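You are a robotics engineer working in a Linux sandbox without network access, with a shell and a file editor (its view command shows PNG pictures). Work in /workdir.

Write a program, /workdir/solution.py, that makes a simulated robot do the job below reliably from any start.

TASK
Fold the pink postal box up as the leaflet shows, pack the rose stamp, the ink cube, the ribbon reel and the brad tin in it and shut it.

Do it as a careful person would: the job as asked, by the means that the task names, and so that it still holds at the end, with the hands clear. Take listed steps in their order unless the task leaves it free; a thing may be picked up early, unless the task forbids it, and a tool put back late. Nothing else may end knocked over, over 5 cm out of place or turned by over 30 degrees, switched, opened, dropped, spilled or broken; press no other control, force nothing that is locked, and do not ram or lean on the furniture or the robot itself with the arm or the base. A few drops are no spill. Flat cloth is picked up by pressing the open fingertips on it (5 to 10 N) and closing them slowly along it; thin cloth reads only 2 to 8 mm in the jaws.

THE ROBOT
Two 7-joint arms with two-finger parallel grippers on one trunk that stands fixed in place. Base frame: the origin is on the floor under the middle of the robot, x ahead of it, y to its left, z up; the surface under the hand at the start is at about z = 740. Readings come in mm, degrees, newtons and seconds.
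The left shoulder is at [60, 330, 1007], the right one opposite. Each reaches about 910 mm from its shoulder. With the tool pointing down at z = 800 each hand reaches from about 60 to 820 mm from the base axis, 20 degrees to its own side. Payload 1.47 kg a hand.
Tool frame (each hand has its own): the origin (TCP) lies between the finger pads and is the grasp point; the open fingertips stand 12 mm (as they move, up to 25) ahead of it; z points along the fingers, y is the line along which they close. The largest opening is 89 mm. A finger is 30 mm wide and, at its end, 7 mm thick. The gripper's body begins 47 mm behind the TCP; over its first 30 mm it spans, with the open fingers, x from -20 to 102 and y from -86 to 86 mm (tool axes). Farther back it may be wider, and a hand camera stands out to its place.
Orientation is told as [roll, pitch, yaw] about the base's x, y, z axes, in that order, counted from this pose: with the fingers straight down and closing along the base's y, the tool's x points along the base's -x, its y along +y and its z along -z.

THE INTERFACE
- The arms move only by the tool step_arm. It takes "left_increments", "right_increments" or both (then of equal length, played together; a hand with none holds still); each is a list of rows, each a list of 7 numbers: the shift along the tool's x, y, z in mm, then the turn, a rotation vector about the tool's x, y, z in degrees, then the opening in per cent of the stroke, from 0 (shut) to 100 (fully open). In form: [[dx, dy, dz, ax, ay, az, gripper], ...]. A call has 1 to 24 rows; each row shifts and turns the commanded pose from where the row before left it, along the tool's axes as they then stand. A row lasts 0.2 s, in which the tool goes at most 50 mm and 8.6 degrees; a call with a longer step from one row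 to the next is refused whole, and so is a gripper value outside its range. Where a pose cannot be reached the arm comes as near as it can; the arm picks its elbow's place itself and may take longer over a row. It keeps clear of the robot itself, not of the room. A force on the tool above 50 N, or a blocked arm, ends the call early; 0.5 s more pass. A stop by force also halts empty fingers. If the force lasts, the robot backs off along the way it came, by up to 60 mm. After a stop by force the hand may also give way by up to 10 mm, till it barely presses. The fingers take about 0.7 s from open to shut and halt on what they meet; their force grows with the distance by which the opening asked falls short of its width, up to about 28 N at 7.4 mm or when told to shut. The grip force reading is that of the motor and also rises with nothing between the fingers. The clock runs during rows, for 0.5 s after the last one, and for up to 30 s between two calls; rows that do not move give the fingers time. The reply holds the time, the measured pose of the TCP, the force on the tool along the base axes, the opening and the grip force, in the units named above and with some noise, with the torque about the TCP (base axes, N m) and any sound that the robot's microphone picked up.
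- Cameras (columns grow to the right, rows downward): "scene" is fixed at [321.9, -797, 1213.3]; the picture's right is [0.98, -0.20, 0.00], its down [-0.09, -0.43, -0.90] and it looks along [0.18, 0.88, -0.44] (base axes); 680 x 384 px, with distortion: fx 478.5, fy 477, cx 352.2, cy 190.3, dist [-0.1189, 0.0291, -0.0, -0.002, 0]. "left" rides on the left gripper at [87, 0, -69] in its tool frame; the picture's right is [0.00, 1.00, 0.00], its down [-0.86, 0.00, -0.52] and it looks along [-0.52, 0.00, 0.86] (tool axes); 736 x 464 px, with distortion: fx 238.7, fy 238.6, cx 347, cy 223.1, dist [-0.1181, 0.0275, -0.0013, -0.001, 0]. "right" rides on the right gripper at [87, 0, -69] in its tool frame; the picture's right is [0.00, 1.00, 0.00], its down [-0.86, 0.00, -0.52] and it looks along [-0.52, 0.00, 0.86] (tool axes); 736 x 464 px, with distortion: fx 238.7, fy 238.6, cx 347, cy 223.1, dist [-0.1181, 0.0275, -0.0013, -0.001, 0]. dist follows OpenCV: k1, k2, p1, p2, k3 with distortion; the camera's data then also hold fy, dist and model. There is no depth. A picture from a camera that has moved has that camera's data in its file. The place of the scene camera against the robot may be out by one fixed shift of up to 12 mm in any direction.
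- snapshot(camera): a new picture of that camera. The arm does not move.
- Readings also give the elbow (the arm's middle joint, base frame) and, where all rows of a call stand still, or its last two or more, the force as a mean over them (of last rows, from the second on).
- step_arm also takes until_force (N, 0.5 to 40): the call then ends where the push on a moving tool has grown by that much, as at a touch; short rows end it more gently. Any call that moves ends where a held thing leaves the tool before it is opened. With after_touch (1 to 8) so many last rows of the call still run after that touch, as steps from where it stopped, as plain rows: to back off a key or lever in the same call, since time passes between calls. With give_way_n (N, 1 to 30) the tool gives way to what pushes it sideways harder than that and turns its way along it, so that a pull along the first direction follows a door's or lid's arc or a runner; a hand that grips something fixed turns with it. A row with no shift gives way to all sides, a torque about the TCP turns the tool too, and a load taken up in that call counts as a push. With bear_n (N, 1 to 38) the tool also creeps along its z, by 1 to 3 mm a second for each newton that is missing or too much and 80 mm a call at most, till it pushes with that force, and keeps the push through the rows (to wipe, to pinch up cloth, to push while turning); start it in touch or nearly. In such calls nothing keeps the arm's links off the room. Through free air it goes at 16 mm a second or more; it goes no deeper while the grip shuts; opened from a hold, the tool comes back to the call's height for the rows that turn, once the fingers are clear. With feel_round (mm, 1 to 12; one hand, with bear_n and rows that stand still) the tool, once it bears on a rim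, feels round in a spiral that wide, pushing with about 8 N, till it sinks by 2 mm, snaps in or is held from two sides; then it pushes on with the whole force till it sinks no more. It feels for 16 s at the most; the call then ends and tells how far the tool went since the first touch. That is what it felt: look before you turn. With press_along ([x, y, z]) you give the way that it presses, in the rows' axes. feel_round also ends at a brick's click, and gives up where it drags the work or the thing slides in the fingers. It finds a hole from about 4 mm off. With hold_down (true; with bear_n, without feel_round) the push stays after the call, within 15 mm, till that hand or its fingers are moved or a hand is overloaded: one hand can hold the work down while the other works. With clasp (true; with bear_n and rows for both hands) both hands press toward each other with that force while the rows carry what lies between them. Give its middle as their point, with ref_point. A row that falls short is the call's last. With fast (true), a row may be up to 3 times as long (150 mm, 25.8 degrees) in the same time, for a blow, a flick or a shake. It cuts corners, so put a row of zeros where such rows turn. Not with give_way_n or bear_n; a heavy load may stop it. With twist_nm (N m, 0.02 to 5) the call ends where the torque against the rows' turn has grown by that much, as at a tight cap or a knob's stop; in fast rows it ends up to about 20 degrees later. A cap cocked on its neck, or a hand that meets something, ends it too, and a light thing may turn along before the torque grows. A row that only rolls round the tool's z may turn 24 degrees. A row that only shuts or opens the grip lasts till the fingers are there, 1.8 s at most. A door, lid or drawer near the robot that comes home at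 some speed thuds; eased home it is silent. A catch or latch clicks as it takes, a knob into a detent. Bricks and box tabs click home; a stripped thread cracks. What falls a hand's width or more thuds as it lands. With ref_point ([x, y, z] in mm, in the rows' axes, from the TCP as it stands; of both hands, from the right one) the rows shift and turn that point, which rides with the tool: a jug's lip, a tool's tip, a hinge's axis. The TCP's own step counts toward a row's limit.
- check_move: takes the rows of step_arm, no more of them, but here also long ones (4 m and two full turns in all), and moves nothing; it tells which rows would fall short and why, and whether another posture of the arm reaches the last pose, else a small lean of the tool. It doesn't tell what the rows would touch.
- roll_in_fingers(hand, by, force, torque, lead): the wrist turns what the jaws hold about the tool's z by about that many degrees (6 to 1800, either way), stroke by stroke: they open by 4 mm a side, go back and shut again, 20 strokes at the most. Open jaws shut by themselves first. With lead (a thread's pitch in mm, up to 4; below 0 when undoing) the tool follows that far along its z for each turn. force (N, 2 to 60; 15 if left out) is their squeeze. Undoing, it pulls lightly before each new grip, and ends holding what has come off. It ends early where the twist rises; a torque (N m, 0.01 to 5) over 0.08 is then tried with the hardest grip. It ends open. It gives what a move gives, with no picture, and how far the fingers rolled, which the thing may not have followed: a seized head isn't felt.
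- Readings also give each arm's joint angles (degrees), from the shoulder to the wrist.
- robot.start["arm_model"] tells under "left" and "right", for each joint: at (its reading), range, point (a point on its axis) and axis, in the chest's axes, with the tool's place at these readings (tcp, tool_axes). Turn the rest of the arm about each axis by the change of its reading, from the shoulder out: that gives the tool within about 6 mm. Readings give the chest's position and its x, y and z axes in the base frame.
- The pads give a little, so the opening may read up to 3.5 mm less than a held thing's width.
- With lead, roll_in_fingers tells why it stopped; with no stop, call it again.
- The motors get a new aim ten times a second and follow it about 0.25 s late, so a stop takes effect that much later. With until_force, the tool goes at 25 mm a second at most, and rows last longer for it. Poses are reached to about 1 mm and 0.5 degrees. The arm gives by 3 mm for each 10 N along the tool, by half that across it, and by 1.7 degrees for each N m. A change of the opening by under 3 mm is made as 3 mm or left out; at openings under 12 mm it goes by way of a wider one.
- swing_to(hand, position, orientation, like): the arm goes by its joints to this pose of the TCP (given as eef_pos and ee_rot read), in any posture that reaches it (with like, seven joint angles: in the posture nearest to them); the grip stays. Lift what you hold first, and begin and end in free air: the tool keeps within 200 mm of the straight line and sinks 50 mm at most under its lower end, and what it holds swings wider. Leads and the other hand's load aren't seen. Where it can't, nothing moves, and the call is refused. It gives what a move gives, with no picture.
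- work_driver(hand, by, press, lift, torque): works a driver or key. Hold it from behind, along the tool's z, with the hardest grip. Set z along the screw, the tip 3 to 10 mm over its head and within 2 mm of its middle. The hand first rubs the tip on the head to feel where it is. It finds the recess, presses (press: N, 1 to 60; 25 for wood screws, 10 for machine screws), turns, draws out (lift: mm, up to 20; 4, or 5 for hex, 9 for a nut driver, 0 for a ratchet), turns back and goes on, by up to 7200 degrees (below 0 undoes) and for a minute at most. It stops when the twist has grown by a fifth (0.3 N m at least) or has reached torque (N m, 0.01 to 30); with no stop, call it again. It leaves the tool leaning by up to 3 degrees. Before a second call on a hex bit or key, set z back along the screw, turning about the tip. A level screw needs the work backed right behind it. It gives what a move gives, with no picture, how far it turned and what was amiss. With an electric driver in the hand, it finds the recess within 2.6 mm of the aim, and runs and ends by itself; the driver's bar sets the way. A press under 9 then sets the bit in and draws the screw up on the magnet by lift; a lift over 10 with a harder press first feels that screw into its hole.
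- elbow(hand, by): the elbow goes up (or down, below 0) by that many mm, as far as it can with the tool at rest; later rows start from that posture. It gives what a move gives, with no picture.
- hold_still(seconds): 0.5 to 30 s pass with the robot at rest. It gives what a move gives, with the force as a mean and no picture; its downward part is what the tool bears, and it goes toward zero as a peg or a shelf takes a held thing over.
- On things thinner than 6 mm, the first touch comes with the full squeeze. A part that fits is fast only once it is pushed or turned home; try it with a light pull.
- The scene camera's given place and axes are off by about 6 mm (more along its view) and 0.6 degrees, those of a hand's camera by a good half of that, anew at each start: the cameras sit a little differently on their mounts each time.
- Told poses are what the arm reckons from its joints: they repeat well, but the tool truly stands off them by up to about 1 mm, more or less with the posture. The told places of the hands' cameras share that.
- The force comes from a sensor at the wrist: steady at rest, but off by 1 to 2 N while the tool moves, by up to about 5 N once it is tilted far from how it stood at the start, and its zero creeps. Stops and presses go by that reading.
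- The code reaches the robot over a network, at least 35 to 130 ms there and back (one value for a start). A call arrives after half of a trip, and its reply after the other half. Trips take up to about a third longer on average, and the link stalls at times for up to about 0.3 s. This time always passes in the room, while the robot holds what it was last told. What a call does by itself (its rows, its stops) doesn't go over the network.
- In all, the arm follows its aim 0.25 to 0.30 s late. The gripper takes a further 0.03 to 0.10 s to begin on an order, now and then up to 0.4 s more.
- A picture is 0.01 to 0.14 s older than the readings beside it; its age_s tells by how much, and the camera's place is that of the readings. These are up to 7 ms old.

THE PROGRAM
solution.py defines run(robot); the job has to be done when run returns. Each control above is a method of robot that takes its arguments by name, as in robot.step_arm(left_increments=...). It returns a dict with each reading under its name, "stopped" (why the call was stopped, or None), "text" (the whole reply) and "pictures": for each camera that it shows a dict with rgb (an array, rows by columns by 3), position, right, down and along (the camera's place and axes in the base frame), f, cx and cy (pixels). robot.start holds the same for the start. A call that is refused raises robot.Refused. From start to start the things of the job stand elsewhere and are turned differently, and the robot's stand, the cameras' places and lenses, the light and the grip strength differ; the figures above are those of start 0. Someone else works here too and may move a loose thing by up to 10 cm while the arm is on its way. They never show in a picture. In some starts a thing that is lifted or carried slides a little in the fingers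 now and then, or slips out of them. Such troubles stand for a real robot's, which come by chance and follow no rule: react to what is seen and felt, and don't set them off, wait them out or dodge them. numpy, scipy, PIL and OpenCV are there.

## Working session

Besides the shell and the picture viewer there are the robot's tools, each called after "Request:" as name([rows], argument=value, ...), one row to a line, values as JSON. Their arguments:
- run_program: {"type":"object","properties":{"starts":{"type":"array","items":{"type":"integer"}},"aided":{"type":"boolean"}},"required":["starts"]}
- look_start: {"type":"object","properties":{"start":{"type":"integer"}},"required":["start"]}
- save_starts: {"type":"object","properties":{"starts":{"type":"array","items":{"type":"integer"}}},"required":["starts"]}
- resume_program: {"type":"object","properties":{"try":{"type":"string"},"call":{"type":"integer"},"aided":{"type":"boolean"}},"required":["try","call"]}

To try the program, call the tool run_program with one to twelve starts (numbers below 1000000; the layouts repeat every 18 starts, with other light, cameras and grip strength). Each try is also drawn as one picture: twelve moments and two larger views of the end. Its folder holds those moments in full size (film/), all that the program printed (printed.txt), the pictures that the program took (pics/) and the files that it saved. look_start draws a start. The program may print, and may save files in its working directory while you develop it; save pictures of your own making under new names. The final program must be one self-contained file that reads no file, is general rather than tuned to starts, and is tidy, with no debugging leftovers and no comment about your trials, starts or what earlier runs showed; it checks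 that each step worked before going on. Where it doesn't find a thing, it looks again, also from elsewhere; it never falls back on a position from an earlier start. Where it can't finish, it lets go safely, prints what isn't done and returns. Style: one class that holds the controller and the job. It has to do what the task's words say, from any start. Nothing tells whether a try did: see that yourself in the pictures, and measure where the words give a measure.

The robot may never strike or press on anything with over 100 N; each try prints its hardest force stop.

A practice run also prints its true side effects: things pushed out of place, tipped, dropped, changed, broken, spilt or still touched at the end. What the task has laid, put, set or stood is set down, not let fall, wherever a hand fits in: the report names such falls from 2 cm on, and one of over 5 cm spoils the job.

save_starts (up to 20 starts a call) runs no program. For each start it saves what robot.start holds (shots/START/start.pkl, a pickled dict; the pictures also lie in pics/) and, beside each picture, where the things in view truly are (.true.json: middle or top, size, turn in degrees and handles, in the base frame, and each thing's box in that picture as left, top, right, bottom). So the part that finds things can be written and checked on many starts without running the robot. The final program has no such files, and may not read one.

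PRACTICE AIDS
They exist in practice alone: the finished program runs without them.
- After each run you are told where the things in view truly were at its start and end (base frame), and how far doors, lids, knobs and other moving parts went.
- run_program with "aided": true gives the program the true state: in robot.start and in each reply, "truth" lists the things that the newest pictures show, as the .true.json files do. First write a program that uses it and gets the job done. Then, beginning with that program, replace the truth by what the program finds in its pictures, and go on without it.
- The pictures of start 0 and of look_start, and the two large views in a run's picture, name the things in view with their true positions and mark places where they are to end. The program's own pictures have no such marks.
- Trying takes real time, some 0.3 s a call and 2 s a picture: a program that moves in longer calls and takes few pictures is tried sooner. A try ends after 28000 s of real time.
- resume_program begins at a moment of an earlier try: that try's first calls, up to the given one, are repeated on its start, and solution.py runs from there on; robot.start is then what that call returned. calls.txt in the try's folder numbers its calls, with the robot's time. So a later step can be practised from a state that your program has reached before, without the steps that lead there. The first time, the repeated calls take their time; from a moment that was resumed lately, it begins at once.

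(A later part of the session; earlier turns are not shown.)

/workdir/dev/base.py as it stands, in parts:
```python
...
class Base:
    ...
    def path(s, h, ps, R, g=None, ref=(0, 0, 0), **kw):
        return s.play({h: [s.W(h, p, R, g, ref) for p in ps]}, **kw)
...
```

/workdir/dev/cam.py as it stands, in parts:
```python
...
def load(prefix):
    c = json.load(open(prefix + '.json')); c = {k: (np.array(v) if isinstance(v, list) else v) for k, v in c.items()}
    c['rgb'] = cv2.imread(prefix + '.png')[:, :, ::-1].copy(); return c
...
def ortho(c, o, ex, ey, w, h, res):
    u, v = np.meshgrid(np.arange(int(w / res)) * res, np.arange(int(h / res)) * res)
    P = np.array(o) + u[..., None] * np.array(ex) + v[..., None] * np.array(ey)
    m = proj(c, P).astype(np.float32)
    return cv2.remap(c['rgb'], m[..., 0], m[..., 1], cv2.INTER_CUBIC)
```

Request:
run_program(starts=[0,2,3,9], aided=true)

```text
start 0: the program ran to its end; ended at 14 s after 9 calls; force stops 0; side effects: none; picture: runs/018_start0/film.png
truly, at the start (base frame, mm): pink postal box middle [439.0, -4.0, 741.0], turned -164.0 degrees; rose stamp middle [595.0, 272.0, 750.0], turned 115.0 degrees; pink postal box inside top [440.0, -6.0, 743.0], turned -164.0 degrees; ink cube middle [636.0, 68.0, 750.0], turned -111.0 degrees; ribbon reel middle [673.0, -29.0, 750.0], turned 141.0 degrees; brad tin middle [655.0, -295.0, 750.0], turned -135.0 degrees; pink postal box back wall middle [469.0, -107.0, 741.0], turned to -0.0 degrees (shut 90.0, open 0.0); pink postal box right back ear middle [366.0, -137.0, 741.0], turned to 0.0 degrees (shut 90.0, open 0.0); pink postal box lid middle [498.0, -205.0, 741.0], turned to 0.0 degrees (shut 90.0, open 0.0); pink postal box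 right lid wing middle [406.0, -235.0, 741.0], turned to 0.0 degrees (shut 90.0, open 0.0); pink postal box inner wall middle [393.0, 154.0, 741.0], turned to -0.0 degrees (shut 90.0, open 0.0); pink postal box left back ear middle [572.0, -77.0, 741.0], turned to 0.0 degrees (shut 90.0, open 0.0); pink postal box right side middle [336.0, -34.0, 741.0], turned to -0.0 degrees (shut 90.0, open 0.0); pink postal box wall top middle [401.0, 126.0, 741.0], turned to -0.0 degrees (shut 90.0, open 0.0); pink postal box left front ear middle [511.0, 129.0, 741.0], turned to -0.0 degrees (shut 90.0, open 0.0); pink postal box left lid wing middle [592.0, -181.0, 741.0], turned to 0.0 degrees (shut 90.0, open 0.0)
truly, at the end (base frame, mm): pink postal box middle [400.0, 5.0, 742.0], turned -162.0 degrees; rose stamp middle [595.0, 272.0, 750.0], turned 115.0 degrees; pink postal box inside top [401.0, 4.0, 743.0], turned -162.0 degrees; ink cube middle [636.0, 68.0, 750.0], turned -111.0 degrees; ribbon reel middle [673.0, -29.0, 750.0], turned 141.0 degrees; brad tin middle [655.0, -295.0, 750.0], turned -135.0 degrees; pink postal box front wall middle [367.0, 107.0, 742.0], turned to 0.0 degrees (shut 90.0, open 0.0); pink postal box right side middle [299.0, -28.0, 742.0], turned to 0.1 degrees (shut 90.0, open 0.0); pink postal box wall top middle [358.0, 135.0, 742.0], turned to 0.0 degrees (shut 90.0, open 0.0); pink postal box right front ear middle [265.0, 74.0, 742.0], turned to 0.0 degrees (shut 90.0, open 0.0); pink postal box inner wall middle [349.0, 162.0, 742.0], turned to 0.0 degrees (shut 90.0, open 0.0); pink postal box left side middle [502.0, 39.0, 742.0], turned to 0.1 degrees (shut 90.0, open 0.0); pink postal box back wall middle [434.0, -97.0,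 742.0], turned to -0.0 degrees (shut 90.0, open 0.0); pink postal box left front ear middle [469.0, 141.0, 742.0], turned to 0.0 degrees (shut 90.0, open 0.0); pink postal box right back ear middle [332.0, -129.0, 742.0], turned to 0.1 degrees (shut 90.0, open 0.0); pink postal box left back ear middle [535.0, -63.0, 742.0], turned to 0.1 degrees (shut 90.0, open 0.0)
truly, parts that move: pink postal box back wall turns from 90 (shut) to 0 (open) degrees: -0 at the start, -0 to -0 on the way, -0 at the end; pink postal box right back ear turns from 90 (shut) to 0 (open) degrees: 0 at the start, 0 to 0.1 on the way, 0.1 at the end; pink postal box lid turns from 90 (shut) to 0 (open) degrees: 0 at the start, 0 to 0 on the way, 0 at the end; pink postal box right lid wing turns from 90 (shut) to 0 (open) degrees: 0 at the start, 0 to 0 on the way, 0 at the end; pink postal box inner wall turns from 90 (shut) to 0 (open) degrees: -0 at the start, -0 to -0 on the way, 0 at the end; pink postal box left back ear turns from 90 (shut) to 0 (open) degrees: 0 at the start, 0 to 0.1 on the way, 0.1 at the end; pink postal box right side turns from 90 (shut) to 0 (open) degrees: -0 at the start, -0 to 0.1 on the way, 0.1 at the end; pink postal box wall top turns from 90 (shut) to 0 (open) degrees: -0 at the start, -0 to -0 on the way, 0 at the end
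press t7 l tip[0.2 0.1 3. ] F[ 0.7 -0.1  2.5] w88.7 oF[-0.1  0.1 -0.3] |  box 439,-4,741 -164 t0
drag t8 l tip[-29.4  -0.2   2.9] F[ 2.3 -0.1  5.2] w89.3 oF[-0.   0.2 -0.2] |  box 421,-10,741 -162 t0
drag t10 l tip[-59.7  49.8   2.7] F[ 1.4 -1.6  5.5] w89.3 oF[-0.3  0.2  0. ] |  box 401,5,741 -162 t0
turn t11 l tip[-60.5  50.7   2.8] F[-0.1 -0.1  4.9] w88.7 oF[-0.2 -0.2  0. ] |  box 401,5,741 -162 t0
up t14 l tip[-60.5  50.  151.3] F[-0.4 -0.1  0.2] w88.7 oF[ 0.1 -0.  -0.4] |  box 400,5,742 -162 t0

start 2: the program ran to its end; ended at 15 s after 9 calls; force stops 0; side effects: none; picture: runs/018_start2/film.png
truly, at the start (base frame, mm): pink postal box middle [513.0, 88.0, 741.0], turned 131.0 degrees; rose stamp middle [665.0, -80.0, 750.0], turned -15.0 degrees; pink postal box inside top [511.0, 87.0, 743.0], turned 131.0 degrees; ink cube middle [741.0, -27.0, 750.0], turned 69.0 degrees; ribbon reel middle [673.0, -290.0, 750.0], turned 68.0 degrees; brad tin middle [750.0, -93.0, 750.0], turned -173.0 degrees; pink postal box left lid wing middle [416.0, -124.0, 741.0], turned to 0.0 degrees (shut 90.0, open 0.0); pink postal box right side middle [442.0, 169.0, 741.0], turned to 0.0 degrees (shut 90.0, open 0.0); pink postal box left back ear middle [502.0, -62.0, 741.0], turned to 0.0 degrees (shut 90.0, open 0.0); pink postal box right back ear middle [362.0, 99.0, 741.0], turned to 0.0 degrees (shut 90.0, open 0.0); pink postal box lid flap middle [281.0, -113.0, 741.0], turned to -0.0 degrees (shut 90.0, open 0.0); pink postal box lid middle [355.0, -49.0, 741.0], turned to -0.0 degrees (shut 90.0, open 0.0); pink postal box right front ear middle [523.0, 240.0, 741.0], turned to -0.0 degrees (shut 90.0, open 0.0); pink postal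 box back wall middle [432.0, 18.0, 741.0], turned to -0.0 degrees (shut 90.0, open 0.0); pink postal box front wall middle [593.0, 159.0, 741.0], turned to -0.0 degrees (shut 90.0, open 0.0); pink postal box wall top middle [615.0, 178.0, 741.0], turned to 0.0 degrees (shut 90.0, open 0.0)
truly, at the end (base frame, mm): pink postal box middle [507.0, 138.0, 742.0], turned 133.0 degrees; rose stamp middle [665.0, -80.0, 750.0], turned -15.0 degrees; pink postal box inside top [505.0, 136.0, 743.0], turned 133.0 degrees; ink cube middle [741.0, -27.0, 750.0], turned 69.0 degrees; ribbon reel middle [673.0, -290.0, 750.0], turned 68.0 degrees; brad tin middle [750.0, -93.0, 750.0], turned -173.0 degrees; pink postal box front wall middle [585.0, 210.0, 742.0], turned to 0.0 degrees (shut 90.0, open 0.0); pink postal box right side middle [434.0, 216.0, 742.0], turned to 0.1 degrees (shut 90.0, open 0.0); pink postal box wall top middle [607.0, 230.0, 742.0], turned to 0.0 degrees (shut 90.0, open 0.0); pink postal box right front ear middle [513.0, 289.0, 742.0], turned to 0.0 degrees (shut 90.0, open 0.0); pink postal box left side middle [579.0, 59.0, 742.0], turned to 0.1 degrees (shut 90.0, open 0.0); pink postal box back wall middle [428.0, 65.0, 742.0], turned to -0.0 degrees (shut 90.0, open 0.0); pink postal box inner wall middle [628.0, 249.0, 742.0], turned to -0.0 degrees (shut 90.0, open 0.0); pink postal box left front ear middle [658.0, 132.0, 742.0], turned to 0.0 degrees (shut 90.0, open 0.0); pink postal box right back ear middle [356.0, 144.0, 742.0], turned to 0.1 degrees (shut 90.0, open 0.0); pink postal box left back ear middle [501.0, -13.0, 742.0], turned to 0.1 degrees (shut 90.0, open 0.0)
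truly, parts that move: pink postal box left lid wing turns from 90 (shut) to 0 (open) degrees: 0 at the start, 0 to 0 on the way, 0 at the end; pink postal box right side turns from 90 (shut) to 0 (open) degrees: 0 at the start, 0 to 0.1 on the way, 0.1 at the end; pink postal box left back ear turns from 90 (shut) to 0 (open) degrees: 0 at the start, 0 to 0.1 on the way, 0.1 at the end; pink postal box right back ear turns from 90 (shut) to 0 (open) degrees: 0 at the start, 0 to 0.1 on the way, 0.1 at the end; pink postal box lid flap turns from 90 (shut) to 0 (open) degrees: -0 at the start, -0 to -0 on the way, -0 at the end; pink postal box lid turns from 90 (shut) to 0 (open) degrees: -0 at the start, -0 to -0 on the way, -0 at the end; pink postal box right front ear turns from 90 (shut) to 0 (open) degrees: -0 at the start, -0 to -0 on the way, 0 at the end; pink postal box back wall turns from 90 (shut) to 0 (open) degrees: -0 at the start, -0 to -0 on the way, -0 at the end
press t8 l tip[ 0.6 -0.4  2.9] F[-1.7 -0.1  3.8] w88.8 oF[-0.2  0.1 -0.1] |  box 513,88,741 131 t0
drag t9 l tip[-29.3  -1.    3. ] F[1.4 0.1 4.2] w88.8 oF[-0.2 -0.1 -0.1] |  box 499,104,741 132 t0
drag t11 l tip[-59.2  48.8   2.8] F[ 0.9 -2.   5.1] w89.1 oF[-0.  -0.4 -0.3] |  box 507,137,741 132 t0
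turn t13 l tip[-59.7  50.5   2.6] F[ 1.1 -0.1  3.4] w89.1 oF[ 0.   0.  -0.3] |  box 507,138,741 133 t0
up t15 l tip[-60.1  49.8 151.6] F[-0.2  0.1 -0.4] w88.8 oF[ 0.2  0.1 -0.2] |  box 507,138,742 133 t0

start 3: the program ran to its end; ended at 14 s after 9 calls; force stops 0; side effects: none; picture: runs/018_start3/film.png
truly, at the start (base frame, mm): pink postal box middle [470.0, -68.0, 741.0], turned 4.0 degrees; rose stamp middle [642.0, 53.0, 750.0], turned -157.0 degrees; pink postal box inside top [470.0, -66.0, 743.0], turned 4.0 degrees; ink cube middle [654.0, -149.0, 750.0], turned 173.0 degrees; ribbon reel middle [643.0, -89.0, 750.0], turned 174.0 degrees; brad tin middle [644.0, -270.0, 750.0], turned -132.0 degrees; pink postal box right lid wing middle [551.0, 151.0, 741.0], turned to 0.0 degrees (shut 90.0, open 0.0); pink postal box right back ear middle [569.0, 47.0, 741.0], turned to 0.0 degrees (shut 90.0, open 0.0); pink postal box back wall middle [462.0, 39.0, 741.0], turned to -0.0 degrees (shut 90.0, open 0.0); pink postal box lid middle [455.0, 141.0, 741.0], turned to 0.0 degrees (shut 90.0, open 0.0); pink postal box inner wall middle [483.0, -232.0, 741.0], turned to 0.0 degrees (shut 90.0, open 0.0); pink postal box right side middle [577.0, -60.0, 741.0], turned to -0.0 degrees (shut 90.0, open 0.0); pink postal box lid flap middle [447.0, 238.0, 741.0], turned to 0.0 degrees (shut 90.0, open 0.0); pink postal box wall top middle [481.0, -204.0, 741.0], turned to -0.0 degrees (shut 90.0, open 0.0); pink postal box left lid wing middle [358.0, 137.0, 741.0], turned to 0.0 degrees (shut 90.0, open 0.0); pink postal box left front ear middle [372.0, -183.0, 741.0], turned to -0.0 degrees (shut 90.0, open 0.0)
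truly, at the end (base frame, mm): pink postal box middle [431.0, -97.0, 741.0], turned 3.0 degrees; rose stamp middle [642.0, 53.0, 750.0], turned -157.0 degrees; pink postal box inside top [431.0, -96.0, 743.0], turned 3.0 degrees; ink cube middle [654.0, -149.0, 750.0], turned 173.0 degrees; ribbon reel middle [643.0, -89.0, 750.0], turned 174.0 degrees; brad tin middle [644.0, -270.0, 750.0], turned -132.0 degrees; pink postal box front wall middle [436.0, -204.0, 742.0], turned to 0.0 degrees (shut 90.0, open 0.0); pink postal box left side middle [324.0, -102.0, 742.0], turned to 0.1 degrees (shut 90.0, open 0.0); pink postal box wall top middle [438.0, -233.0, 742.0], turned to 0.0 degrees (shut 90.0, open 0.0); pink postal box left front ear middle [330.0, -210.0, 742.0], turned to 0.0 degrees (shut 90.0, open 0.0); pink postal box right side middle [539.0, -92.0, 742.0], turned to 0.1 degrees (shut 90.0, open 0.0); pink postal box back wall middle [426.0, 10.0, 741.0], turned to 0.0 degrees (shut 90.0, open 0.0); pink postal box inner wall middle [439.0, -262.0, 742.0], turned to -0.0 degrees (shut 90.0, open 0.0); pink postal box right front ear middle [543.0, -200.0, 742.0], turned to 0.0 degrees (shut 90.0, open 0.0); pink postal box left back ear middle [320.0, 4.0, 742.0], turned to 0.1 degrees (shut 90.0, open 0.0); pink postal box right back ear middle [533.0, 14.0, 742.0], turned to 0.0 degrees (shut 90.0, open 0.0)
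truly, parts that move: pink postal box right lid wing turns from 90 (shut) to 0 (open) degrees: 0 at the start, 0 to 0 on the way, 0 at the end; pink postal box right back ear turns from 90 (shut) to 0 (open) degrees: 0 at the start, 0 to 0 on the way, 0 at the end; pink postal box back wall turns from 90 (shut) to 0 (open) degrees: -0 at the start, -0 to -0 on the way, 0 at the end; pink postal box lid turns from 90 (shut) to 0 (open) degrees: 0 at the start, 0 to 0 on the way, 0 at the end; pink postal box inner wall turns from 90 (shut) to 0 (open) degrees: 0 at the start, 0 to 0 on the way, -0 at the end; pink postal box right side turns from 90 (shut) to 0 (open) degrees: -0 at the start, -0 to 0.1 on the way, 0.1 at the end; pink postal box lid flap turns from 90 (shut) to 0 (open) degrees: 0 at the start, 0 to 0 on the way, 0 at the end; pink postal box wall top turns from 90 (shut) to 0 (open) degrees: -0 at the start, -0 to -0 on the way, 0 at the end
press t6 r tip[-0.2 -0.4  3.1] F[ 0.6 -0.9  2.2] w88.8 oF[-0.   0.1 -0.1] |  box 471,-68,741 4 t0
drag t8 r tip[-28.8  -0.    3.1] F[ 2.3 -0.1  4.9] w88.8 oF[-0.1  0.1  0. ] |  box 450,-69,741 3 t0
drag t9 r tip[-59.6  48.7   2.6] F[ 1.4 -1.6  4.7] w89.2 oF[-0.1 -0.1  0.1] |  box 431,-97,741 3 t0
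turn t12 r tip[-59.9  49.2   2.8] F[-0.7 -0.3  6.7] w89.2 oF[ 0.1  0.2 -0.1] |  box 432,-97,741 3 t0
up t14 r tip[-60.   49.9 151.3] F[-0.2  0.2 -0.1] w88.8 oF[0.2 0.2 0. ] |  box 431,-97,741 3 t0

start 9: the program ran to its end; ended at 14 s after 9 calls; force stops 0; side effects: none; picture: runs/018_start9/film.png
truly, at the start (base frame, mm): pink postal box middle [536.0, -225.0, 741.0], turned 162.0 degrees; rose stamp middle [497.0, 16.0, 750.0], turned -9.0 degrees; pink postal box inside top [535.0, -227.0, 743.0], turned 162.0 degrees; ink cube middle [700.0, 32.0, 750.0], turned 23.0 degrees; ribbon reel middle [712.0, -56.0, 750.0], turned 144.0 degrees; brad tin middle [767.0, -320.0, 750.0], turned 82.0 degrees; pink postal box right back ear middle [401.0, -295.0, 741.0], turned to 0.0 degrees (shut 90.0, open 0.0); pink postal box right side middle [433.0, -193.0, 741.0], turned to -0.0 degrees (shut 90.0, open 0.0); pink postal box right front ear middle [466.0, -90.0, 741.0], turned to -0.0 degrees (shut 90.0, open 0.0); pink postal box back wall middle [503.0, -328.0, 741.0], turned to -0.0 degrees (shut 90.0, open 0.0); pink postal box right lid wing middle [379.0, -398.0, 741.0], turned to 0.0 degrees (shut 90.0, open 0.0); pink postal box lid middle [472.0, -425.0, 741.0], turned to -0.0 degrees (shut 90.0, open 0.0); pink postal box inner wall middle [586.0, -69.0, 741.0], turned to -0.0 degrees (shut 90.0, open 0.0); pink postal box front wall middle [568.0, -123.0, 741.0], turned to -0.0 degrees (shut 90.0, open 0.0); pink postal box wall top middle [577.0, -96.0, 741.0], turned to -0.0 degrees (shut 90.0, open 0.0); pink postal box left back ear middle [605.0, -360.0, 741.0], turned to 0.0 degrees (shut 90.0, open 0.0)
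truly, at the end (base frame, mm): pink postal box middle [536.0, -225.0, 741.0], turned 162.0 degrees; rose stamp middle [497.0, 16.0, 750.0], turned -9.0 degrees; pink postal box inside top [535.0, -227.0, 743.0], turned 162.0 degrees; ink cube middle [700.0, 32.0, 750.0], turned 23.0 degrees; ribbon reel middle [712.0, -56.0, 750.0], turned 144.0 degrees; brad tin middle [767.0, -320.0, 750.0], turned 82.0 degrees; pink postal box right front ear middle [466.0, -90.0, 741.0], turned to -0.0 degrees (shut 90.0, open 0.0); pink postal box right side middle [433.0, -193.0, 741.0], turned to -0.0 degrees (shut 90.0, open 0.0); pink postal box front wall middle [568.0, -123.0, 741.0], turned to -0.0 degrees (shut 90.0, open 0.0); pink postal box wall top middle [577.0, -96.0, 741.0], turned to -0.0 degrees (shut 90.0, open 0.0); pink postal box inner wall middle [586.0, -69.0, 741.0], turned to -0.0 degrees (shut 90.0, open 0.0); pink postal box right back ear middle [401.0, -295.0, 741.0], turned to 0.0 degrees (shut 90.0, open 0.0); pink postal box left front ear middle [670.0, -156.0, 741.0], turned to -0.0 degrees (shut 90.0, open 0.0); pink postal box back wall middle [503.0, -328.0, 741.0], turned to -0.0 degrees (shut 90.0, open 0.0); pink postal box left side middle [638.0, -258.0, 741.0], turned to -0.0 degrees (shut 90.0, open 0.0); pink postal box left back ear middle [605.0, -360.0, 741.0], turned to 0.0 degrees (shut 90.0, open 0.0)
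truly, parts that move: pink postal box right back ear turns from 90 (shut) to 0 (open) degrees: 0 at the start, 0 to 0 on the way, 0 at the end; pink postal box right side turns from 90 (shut) to 0 (open) degrees: -0 at the start, -0 to -0 on the way, -0 at the end; pink postal box right front ear turns from 90 (shut) to 0 (open) degrees: -0 at the start, -0 to -0 on the way, -0 at the end; pink postal box back wall turns from 90 (shut) to 0 (open) degrees: -0 at the start, -0 to -0 on the way, -0 at the end; pink postal box right lid wing turns from 90 (shut) to 0 (open) degrees: 0 at the start, 0 to 0 on the way, 0 at the end; pink postal box lid turns from 90 (shut) to 0 (open) degrees: -0 at the start, -0 to -0 on the way, -0 at the end; pink postal box inner wall turns from 90 (shut) to 0 (open) degrees: -0 at the start, -0 to -0 on the way, -0 at the end; pink postal box front wall turns from 90 (shut) to 0 (open) degrees: -0 at the start, -0 to -0 on the way, -0 at the end
angles: [46.5, 58.6, 3.7, 60.0, -3.3, 61.6, -146.0]
left_elbow: [248.2, 126.1, 1115.2]
right_eef_p
SHORT left 42 t: 6.2
left_eef_pos: [517.5, -189.0, 758.7]
left_ee_rot: [-0.2, 0.1, -16.0]
left_wrist_force: [0.0, -0.1, -0.1]
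left_moment: [0.01, 0.0, 0.0]
left_grip_width: 88.8
left_finger_force: 0.0
left_joint angles: [46.5, 60.0, 3.7, 59.9, -3.5, 60.2, -145.9]
left_elbow: [250.0, 125.0, 1108.1]
right_eef_pos: 
SHORT left 42 t: 7.0
left_eef_pos: [517.3, -188.9, 757.0]
left_ee_rot: [-0.2, 0.1, -16.0]
left_wrist_force: [0.1, -0.2, 0.2]
left_moment: [0.02, 0.02, 0.0]
left_grip_width: 88.8
left_finger_force: 0.1
left_joint angles: [46.5, 60.1, 3.8, 59.9, -3.5, 60.0, -145.9]
left_elbow: [251.0, 125.0, 1108.0]
right_eef_pos: 
press t7 l tip[-29.   28.5   4.8] F[ 0.2 -0.2  0.2] w88.8 oF[-0.2 -0.2  0.2] |  box 536,-225,741 162 t0
SHORT left 41 t: 8.4
left_eef_pos: [488.0, -181.4, 757.2]
left_ee_rot: [-0.2, 0.0, -16.0]
left_wrist_force: [0.1, -0.1, -0.1]
left_moment: [0.01, 0.01, 0.0]
left_grip_width: 88.8
left_finger_force: 0.1
left_joint angles: [47.2, 53.4, 4.2, 72.1, -3.9, 54.4, -144.0]
left_elbow: [238.1, 131.9, 1139.1]
right_eef_pos:
drag t8 l tip[-59.1  26.6   5. ] F[ 0.1 -0.1 -0.1] w88.8 oF[-0.1 -0.   0.2] |  box 536,-225,741 162 t0
SHORT left 42 t: 10.1
left_eef_pos: [472.7, -125.0, 757.3]
left_ee_rot: [-0.3, 0.0, -16.0]
left_wrist_force: [0.1, -0.2, 0.4]
left_moment: [0.01, 0.01, 0.01]
left_grip_width: 88.8
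left_finger_force: 0.1
left_joint angles: [45.6, 42.8, 2.6, 91.3, -2.1, 45.8, -147.1]
left_elbow: [224.7, 159.1, 1185.9]
right_eef_pos
drag t10 l tip[-91.1  75.5   5.1] F[ 0.2 -0.2  0.4] w88.8 oF[-0.1 -0.1  0. ] |  box 536,-225,741 162 t0
SHORT left 41 t: 12.5
left_eef_pos: [473.7, -125.0, 757.3]
left_ee_rot: [0.0, -0.1, 19.3]
left_wrist_force: [0.0, -0.3, -0.2]
left_moment: [0.04, 0.01, 0.0]
left_grip_width: 88.8
left_finger_force: 0.0
left_joint angles: [50.6, 43.0, -3.5, 90.9, 3.2, 46.2, -114.9]
left_elbow: [214.1, 148.0, 1184.9]
right_eef_pos:
turn t12 l tip[-90.1  75.9   5.1] F[ 0.1 -0.3 -0.2] w88.8 oF[ 0.1 -0.2  0.1] |  box 536,-225,741 162 t0
SHORT left 42 t: 13.8
left_eef_pos: [473.0, -124.9, 906.9]
left_ee_rot: [0.0, -0.1, 19.2]
left_wrist_force: [0.1, 0.0, -0.8]
left_moment: [-0.01, 0.02, 0.0]
left_grip_width: 88.8
left_finger_force: 0.2
left_joint angles: [51.3, 31.0, -4.6, 84.6, 2.5, 64.5, -114.6]
left_elbow: [186.0, 180.0, 1230.9]
right_eef_pos:
up t14 l tip[-90.8  75.7 154.7] F[ 0.1  0.  -0.8] w88.8 oF[0. 0. 0.] |  box 536,-225,741 162 t0
```

```bash
ls -la --time-style=full-iso /workdir/runs/018* | grep -E "runs|printed"; ls -ld --time-style=full-iso /workdir/runs/0[12]*|tail -5
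```

```text
/workdir/runs/018_start0:
-rw-r--r--  1 agent agent     504 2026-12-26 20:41:02.426829305 +0000 printed.txt
/workdir/runs/018_start2:
-rw-r--r--  1 agent agent    505 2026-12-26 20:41:05.798120714 +0000 printed.txt
/workdir/runs/018_start3:
-rw-r--r--  1 agent agent     495 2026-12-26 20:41:05.657527693 +0000 printed.txt
/workdir/runs/018_start9:
-rw-r--r--  1 agent agent    3031 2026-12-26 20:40:56.390480185 +0000 printed.txt
drwxr-xr-x 3 agent agent 4096 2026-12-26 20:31:06.169423327 +0000 /workdir/runs/017_start0
drwxr-xr-x 4 agent agent 4096 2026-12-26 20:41:12.401445484 +0000 /workdir/runs/018_start0
drwxr-xr-x 4 agent agent 4096 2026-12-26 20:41:14.481445560 +0000 /workdir/runs/018_start2
drwxr-xr-x 4 agent agent 4096 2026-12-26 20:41:14.909445576 +0000 /workdir/runs/018_start3
drwxr-xr-x 4 agent agent 4096 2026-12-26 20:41:05.285445224 +0000 /workdir/runs/018_start9
```

```bash
cd /workdir
python3 - <<'E'
import pickle,numpy as np
st=pickle.load(open('shots/0/start.pkl','rb'))
m=st['arm_model']
for h in m:
    print(h); 
    v=m[h]
    if isinstance(v,dict):
        for k,x in v.items():
            if isinstance(x,list):
                print(' ',k); [print('    ',y) for y in x]
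            else: print(' ',k,x)
    else: print(v)
for s in range(18):
    st=pickle.load(open(f'shots/{s}/start.pkl','rb')); print(s, st['chest position'], st['chest axes'][0])
E
head -c 1500 runs/018_start9/printed.txt
```

```text
left
  at
     66.79
     -19.04
     -42.62
     114.17
     -12.94
     80.34
     -151.99
  range
     [-175.0, 175.0]
     [-116.0, 118.0]
     [-175.0, 175.0]
     [-3.0, 181.0]
     [-175.0, 175.0]
     [-95.0, 178.0]
     [-175.0, 175.0]
  point
     [60.0, 330.0, 0.0]
     [60.0, 330.0, 0.0]
     [22.3, 417.8, 277.0]
     [69.4, 398.3, 289.6]
     [386.9, 249.3, 306.5]
     [386.9, 249.3, 306.5]
     [454.0, 213.6, 209.4]
  axis
     [0.0, 0.0, -1.0]
     [0.9191, 0.3941, 0.0]
     [0.1286, -0.2998, -0.9453]
     [0.424, 0.8783, -0.2209]
     [-0.8705, 0.4625, 0.1681]
     [0.4691, 0.8831, -0.0002]
     [0.0004, 0.0, 1.0]
  slides
     False
     False
     False
     False
     False
     False
     False
  tcp
     453.9
     213.6
     59.6
  tool_axes
     [-1.0, -0.0006, 0.0004]
     [-0.0006, 1.0, 0.0]
     [-0.0004, 0.0, -1.0]
right
  at
     83.33
     -18.35
     -49.79
     115.3
     -14.25
     77.19
     -141.75
  range
     [-175.0, 175.0]
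     [-116.0, 118.0]
     [-175.0, 175.0]
     [-3.0, 181.0]
     [-175.0, 175.0]
     [-95.0, 178.0]
     [-175.0, 175.0]
  point
     [60.0, -330.0, 0.0]
     [60.0, -330.0, 0.0]
     [49.3, -421.6, 278.1]
     [92.8, -394.3, 288.8]
     [380.0, -192.2, 286.0]
     [380.0, -192.2, 286.0]
     [439.7, -145.2, 189.0]
  axis
     [0.0, 0.0, 1.0]
     [-0.9932, 0.1162, 0.0]
     [-0.0366, -0.3127, 0.9492]
     [-0.5571, 0.7949, 0.2404]
     [0.7657, 0.6037, -0.2219]
     [-0.6191, 0.7853, 0.0003]
     [-0.0003, 0.0002, -1.0]
  slides
     False
     False
     False
     False
     False
     False
     False
  tcp
     439.6
     -145.1
     39.2
  tool_axes
     [-1.0, 0.0001, 0.0003]
     [0.0001, 1.0, 0.0002]
     [-0.0003, 0.0002, -1.0]
0 [-0.1, -0.1, 1006.9] [1.0, 0.0004, 0.0]
1 [0.1, 0.1, 1007.2] [1.0, 0.0004, 0.0]
2 [0.0, 0.1, 1006.9] [1.0, 0.0004, 0.0]
3 [-0.1, 0.1, 1007.0] [1.0, 0.0004, 0.0]
4 [-0.0, 0.0, 1007.0] [1.0, 0.0004, 0.0]
5 [-0.2, 0.0, 1007.1] [1.0, 0.0004, 0.0]
6 [-0.0, 0.0, 1007.2] [1.0, 0.0004, 0.0]
7 [-0.1, 0.1, 1007.0] [1.0, 0.0004, 0.0]
8 [-0.0, 0.1, 1007.2] [1.0, 0.0004, 0.0]
9 [0.2, -0.0, 1007.1] [1.0, 0.0004, 0.0]
10 [-0.1, 0.0, 1007.1] [1.0, 0.0004, 0.0]
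11 [0.1, 0.0, 1006.9] [1.0, 0.0004, 0.0]
12 [-0.0, 0.1, 1007.1] [1.0, 0.0004, 0.0]
13 [-0.0, 0.0, 1007.1] [1.0, 0.0004, 0.0]
14 [0.1, -0.0, 1006.9] [1.0, 0.0004, 0.0]
15 [-0.1, -0.1, 1007.0] [1.0, 0.0, 0.0]
16 [0.0, 0.1, 1006.9] [1.0, 0.0004, 0.0]
17 [-0.2, -0.1, 1007.0] [1.0, 0.0004, 0.0]
SHORT left 42 t: 2.7
left_eef_pos: [517.6, -189.0, 963.8]
left_ee_rot: [-0.2, 0.1, -16.0]
left_wrist_force: [0.1, -0.3, 0.2]
left_moment: [0.04, 0.02, 0.01]
left_grip_width: 88.8
left_finger_force: 0.1
left_joint angles: [47.9, 64.1, 4.1, 18.2, -3.5, 97.6, -146.8]
left_elbow: [248.9, 115.0, 1088.0]
left hand out 
SHORT left 43 t: 4.7
left_eef_pos: [517.0, -188.6, 773.4]
left_ee_rot: [-0.2, 0.1, -16.0]
left_wrist_force: [-0.3, 0.0, -0.4]
left_moment: [0.01, -0.03, -0.01]
left_grip_width: 88.8
left_finger_force: 0.1
left_joint angles: [46.5, 58.6, 3.7, 60.0, -3.3, 61.6, -146.0]
left_elbow: [248.2, 126.1, 1115.2]
right_eef_p
SHORT left 42 t: 6.2
left_eef_pos: [517.5, -189.0, 758.7]
left_ee_rot: [-0.2, 0.1, -16.0]
left_wrist_force: [0.0, -0.1, -0.1]
left_moment: [0.01, 0.0, 0.0]
left_grip_width: 88.8
left_finger_force: 0.0
left_joint angles: [46.5, 60.0, 3.7, 59.9, -3.5, 60.2, -145.9]
left_elbow: [250.0, 125.0, 1108.1]
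right_eef_pos: 
SHORT left 42 t: 7.0
left_eef_pos: [517.3, -188.9, 757.0]
left_ee_rot: [-0.2, 0.1, -16.0]
left_wrist_force: [0.1, -0.2, 0.2]
left_moment: [0.02, 0.02, 0.0]
left_grip_width: 88.8
left_finger_force: 0.1
left_joint angles: [46.5, 60.1, 3.8, 59.9, -3.5, 60.0, -145.9]
left_elbow: [251.0, 125.0, 1108.0]
right_eef_pos: 
press t7 l tip[-29.   28.5   4.8] F[ 0.2 -0.2  0.2] w88.8 oF[-0.2 -0.2  0.2] |  box 536,-225,741 162 t0
SHORT left 41 t: 8.4
left_eef_pos: [488.0, -181.4, 757.2]
left_ee_rot: [-0.2, 0.0, -16.0]
left_wrist_force: [0.1, -0.1, -0.1]
left_momen
```

View /workdir/pics/scenes0.png

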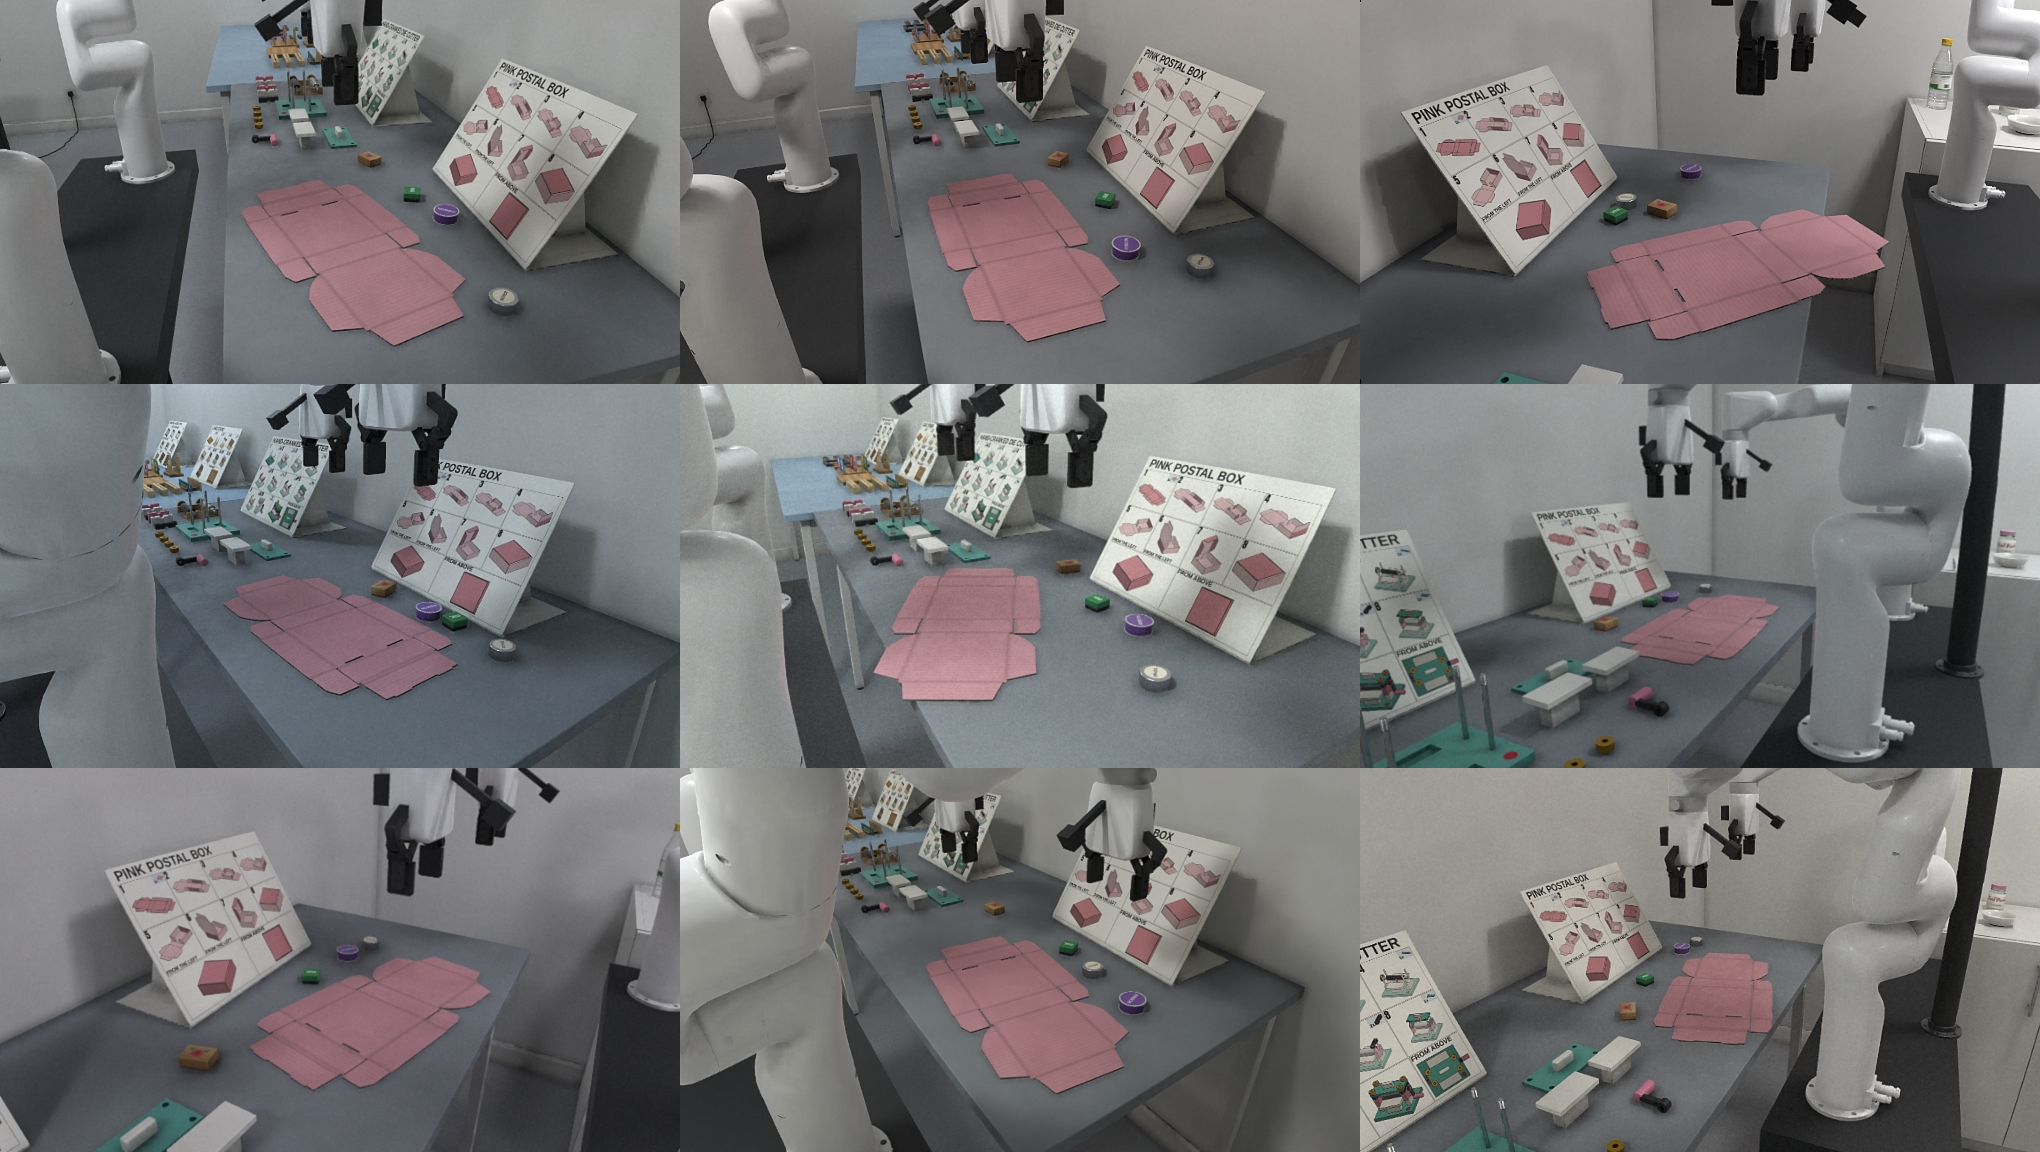

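View /workdir/pics/scenes1.png

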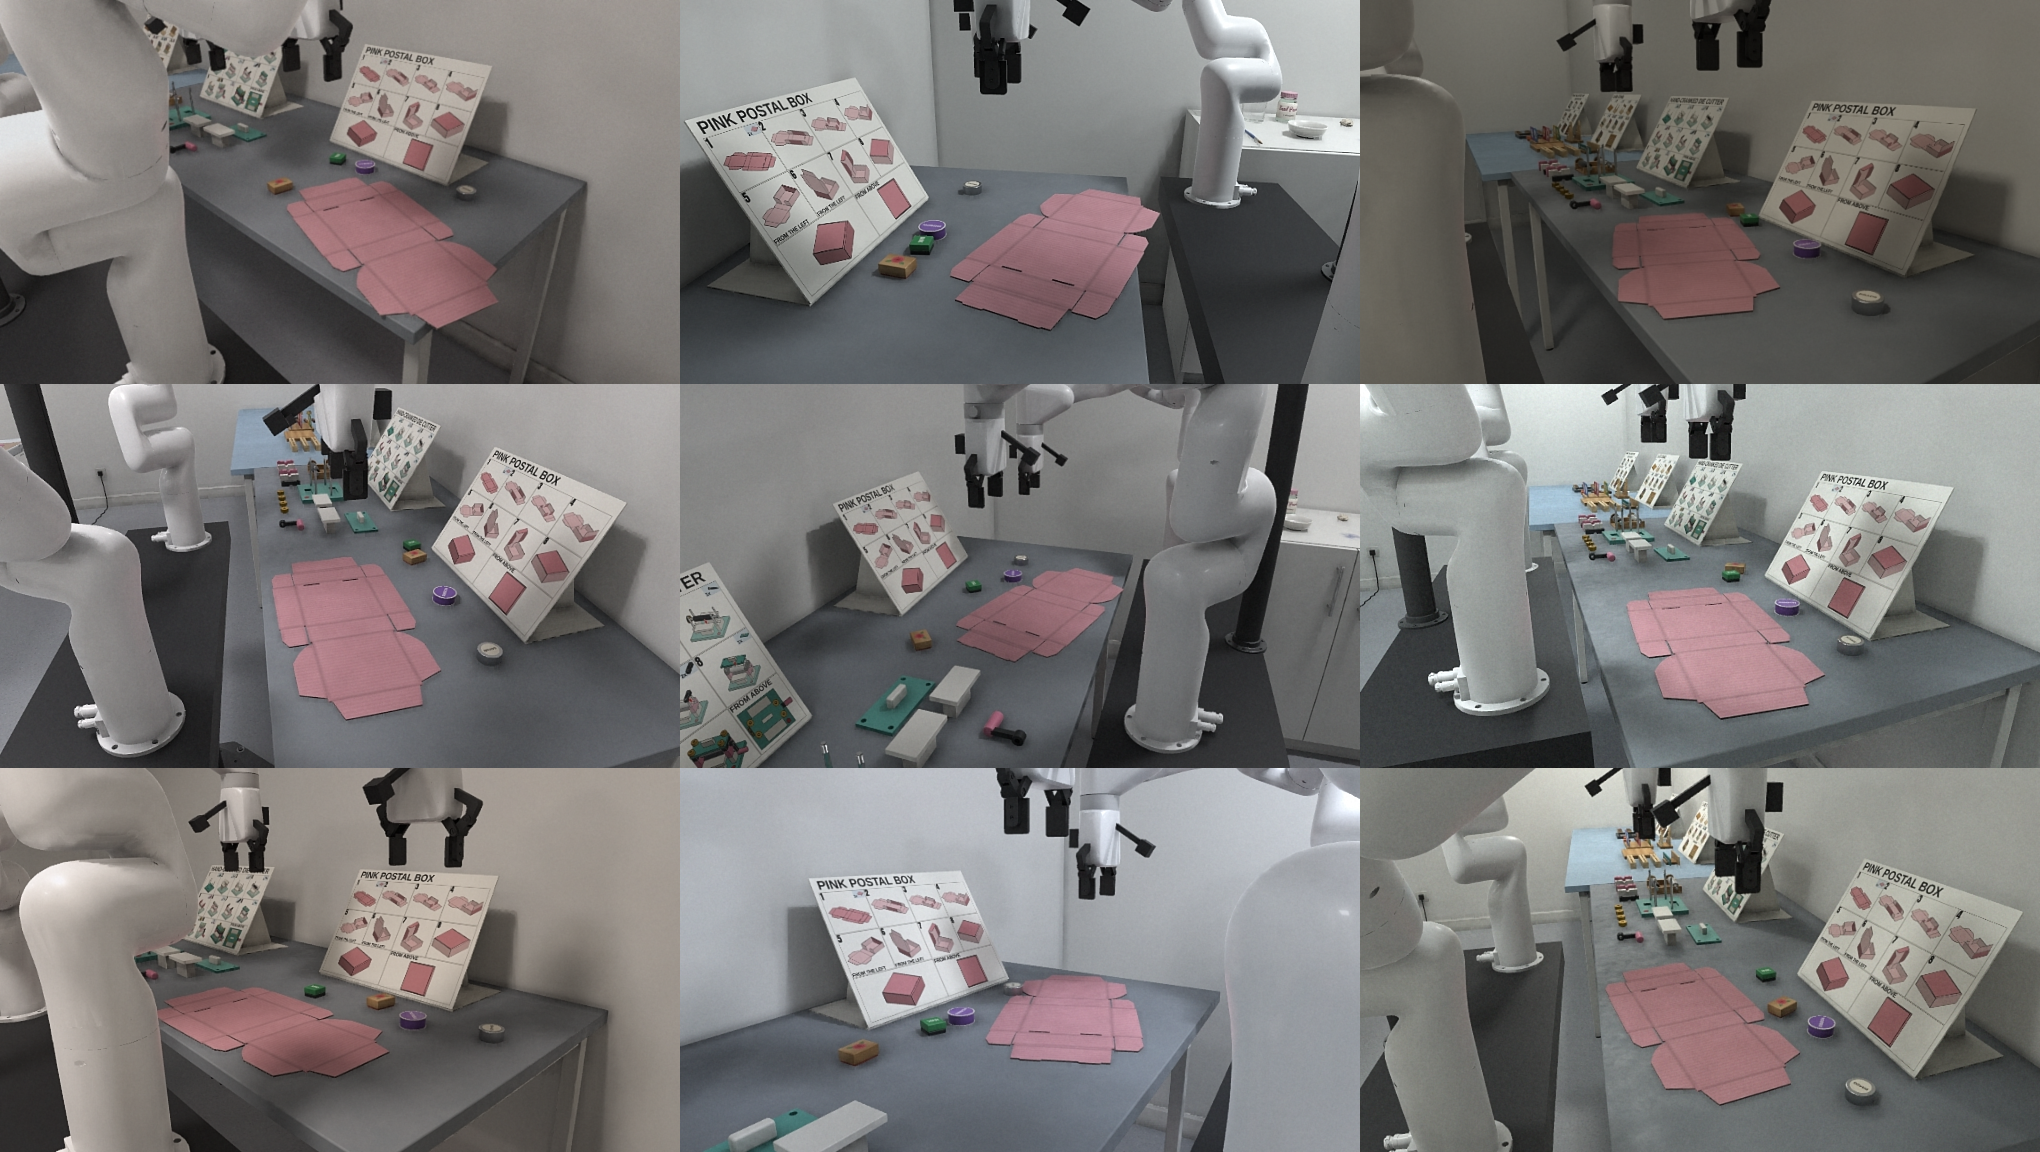

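```bash
cd /workdir
python3 - <<'E'
import sys; sys.path.insert(0,'dev')
from cam import *
import glob
tiles=[]
for s in range(18):
    T={}
    for f in glob.glob(f'shots/{s}/pics/*.true.json'):
        for t in json.load(open(f))['things']: T[t['name']]=t
    b=T['pink postal box']; m=1 if np.cos(np.radians(b['yaw']))<0 else -1
    a=np.radians(b['yaw']-180*(m>0)); ex=np.array([np.cos(a),np.sin(a),0]); ey=np.array([-np.sin(a),np.cos(a),0])*m
    o=np.array([*b['centre'][:2],742])+ex*340+ey*380
    ims=[]
    for cam in (['left','right'] if m>0 else ['right','left']):
        c=load(f'shots/{s}/pics/000_{cam}'); ims.append(ortho(c,o,-ey,-ex,860,600,1.8))
    im=ims[0].copy(); w=im.shape[1]; im[:,int(w*.45):]=ims[1][:,int(w*.45):]
    im=np.clip(im*(130/np.median(im)),0,255).astype(np.uint8)
    cv2.putText(im,str(s),(5,25),0,.8,(255,255,0),2); tiles.append(im)
tiles+= [tiles[0]*0]*2
cv2.imwrite('pics/top.png',np.vstack([np.hstack(tiles[i:i+4]) for i in range(0,20,4)])[:,:,::-1])
E
```

```text
(no output)
```

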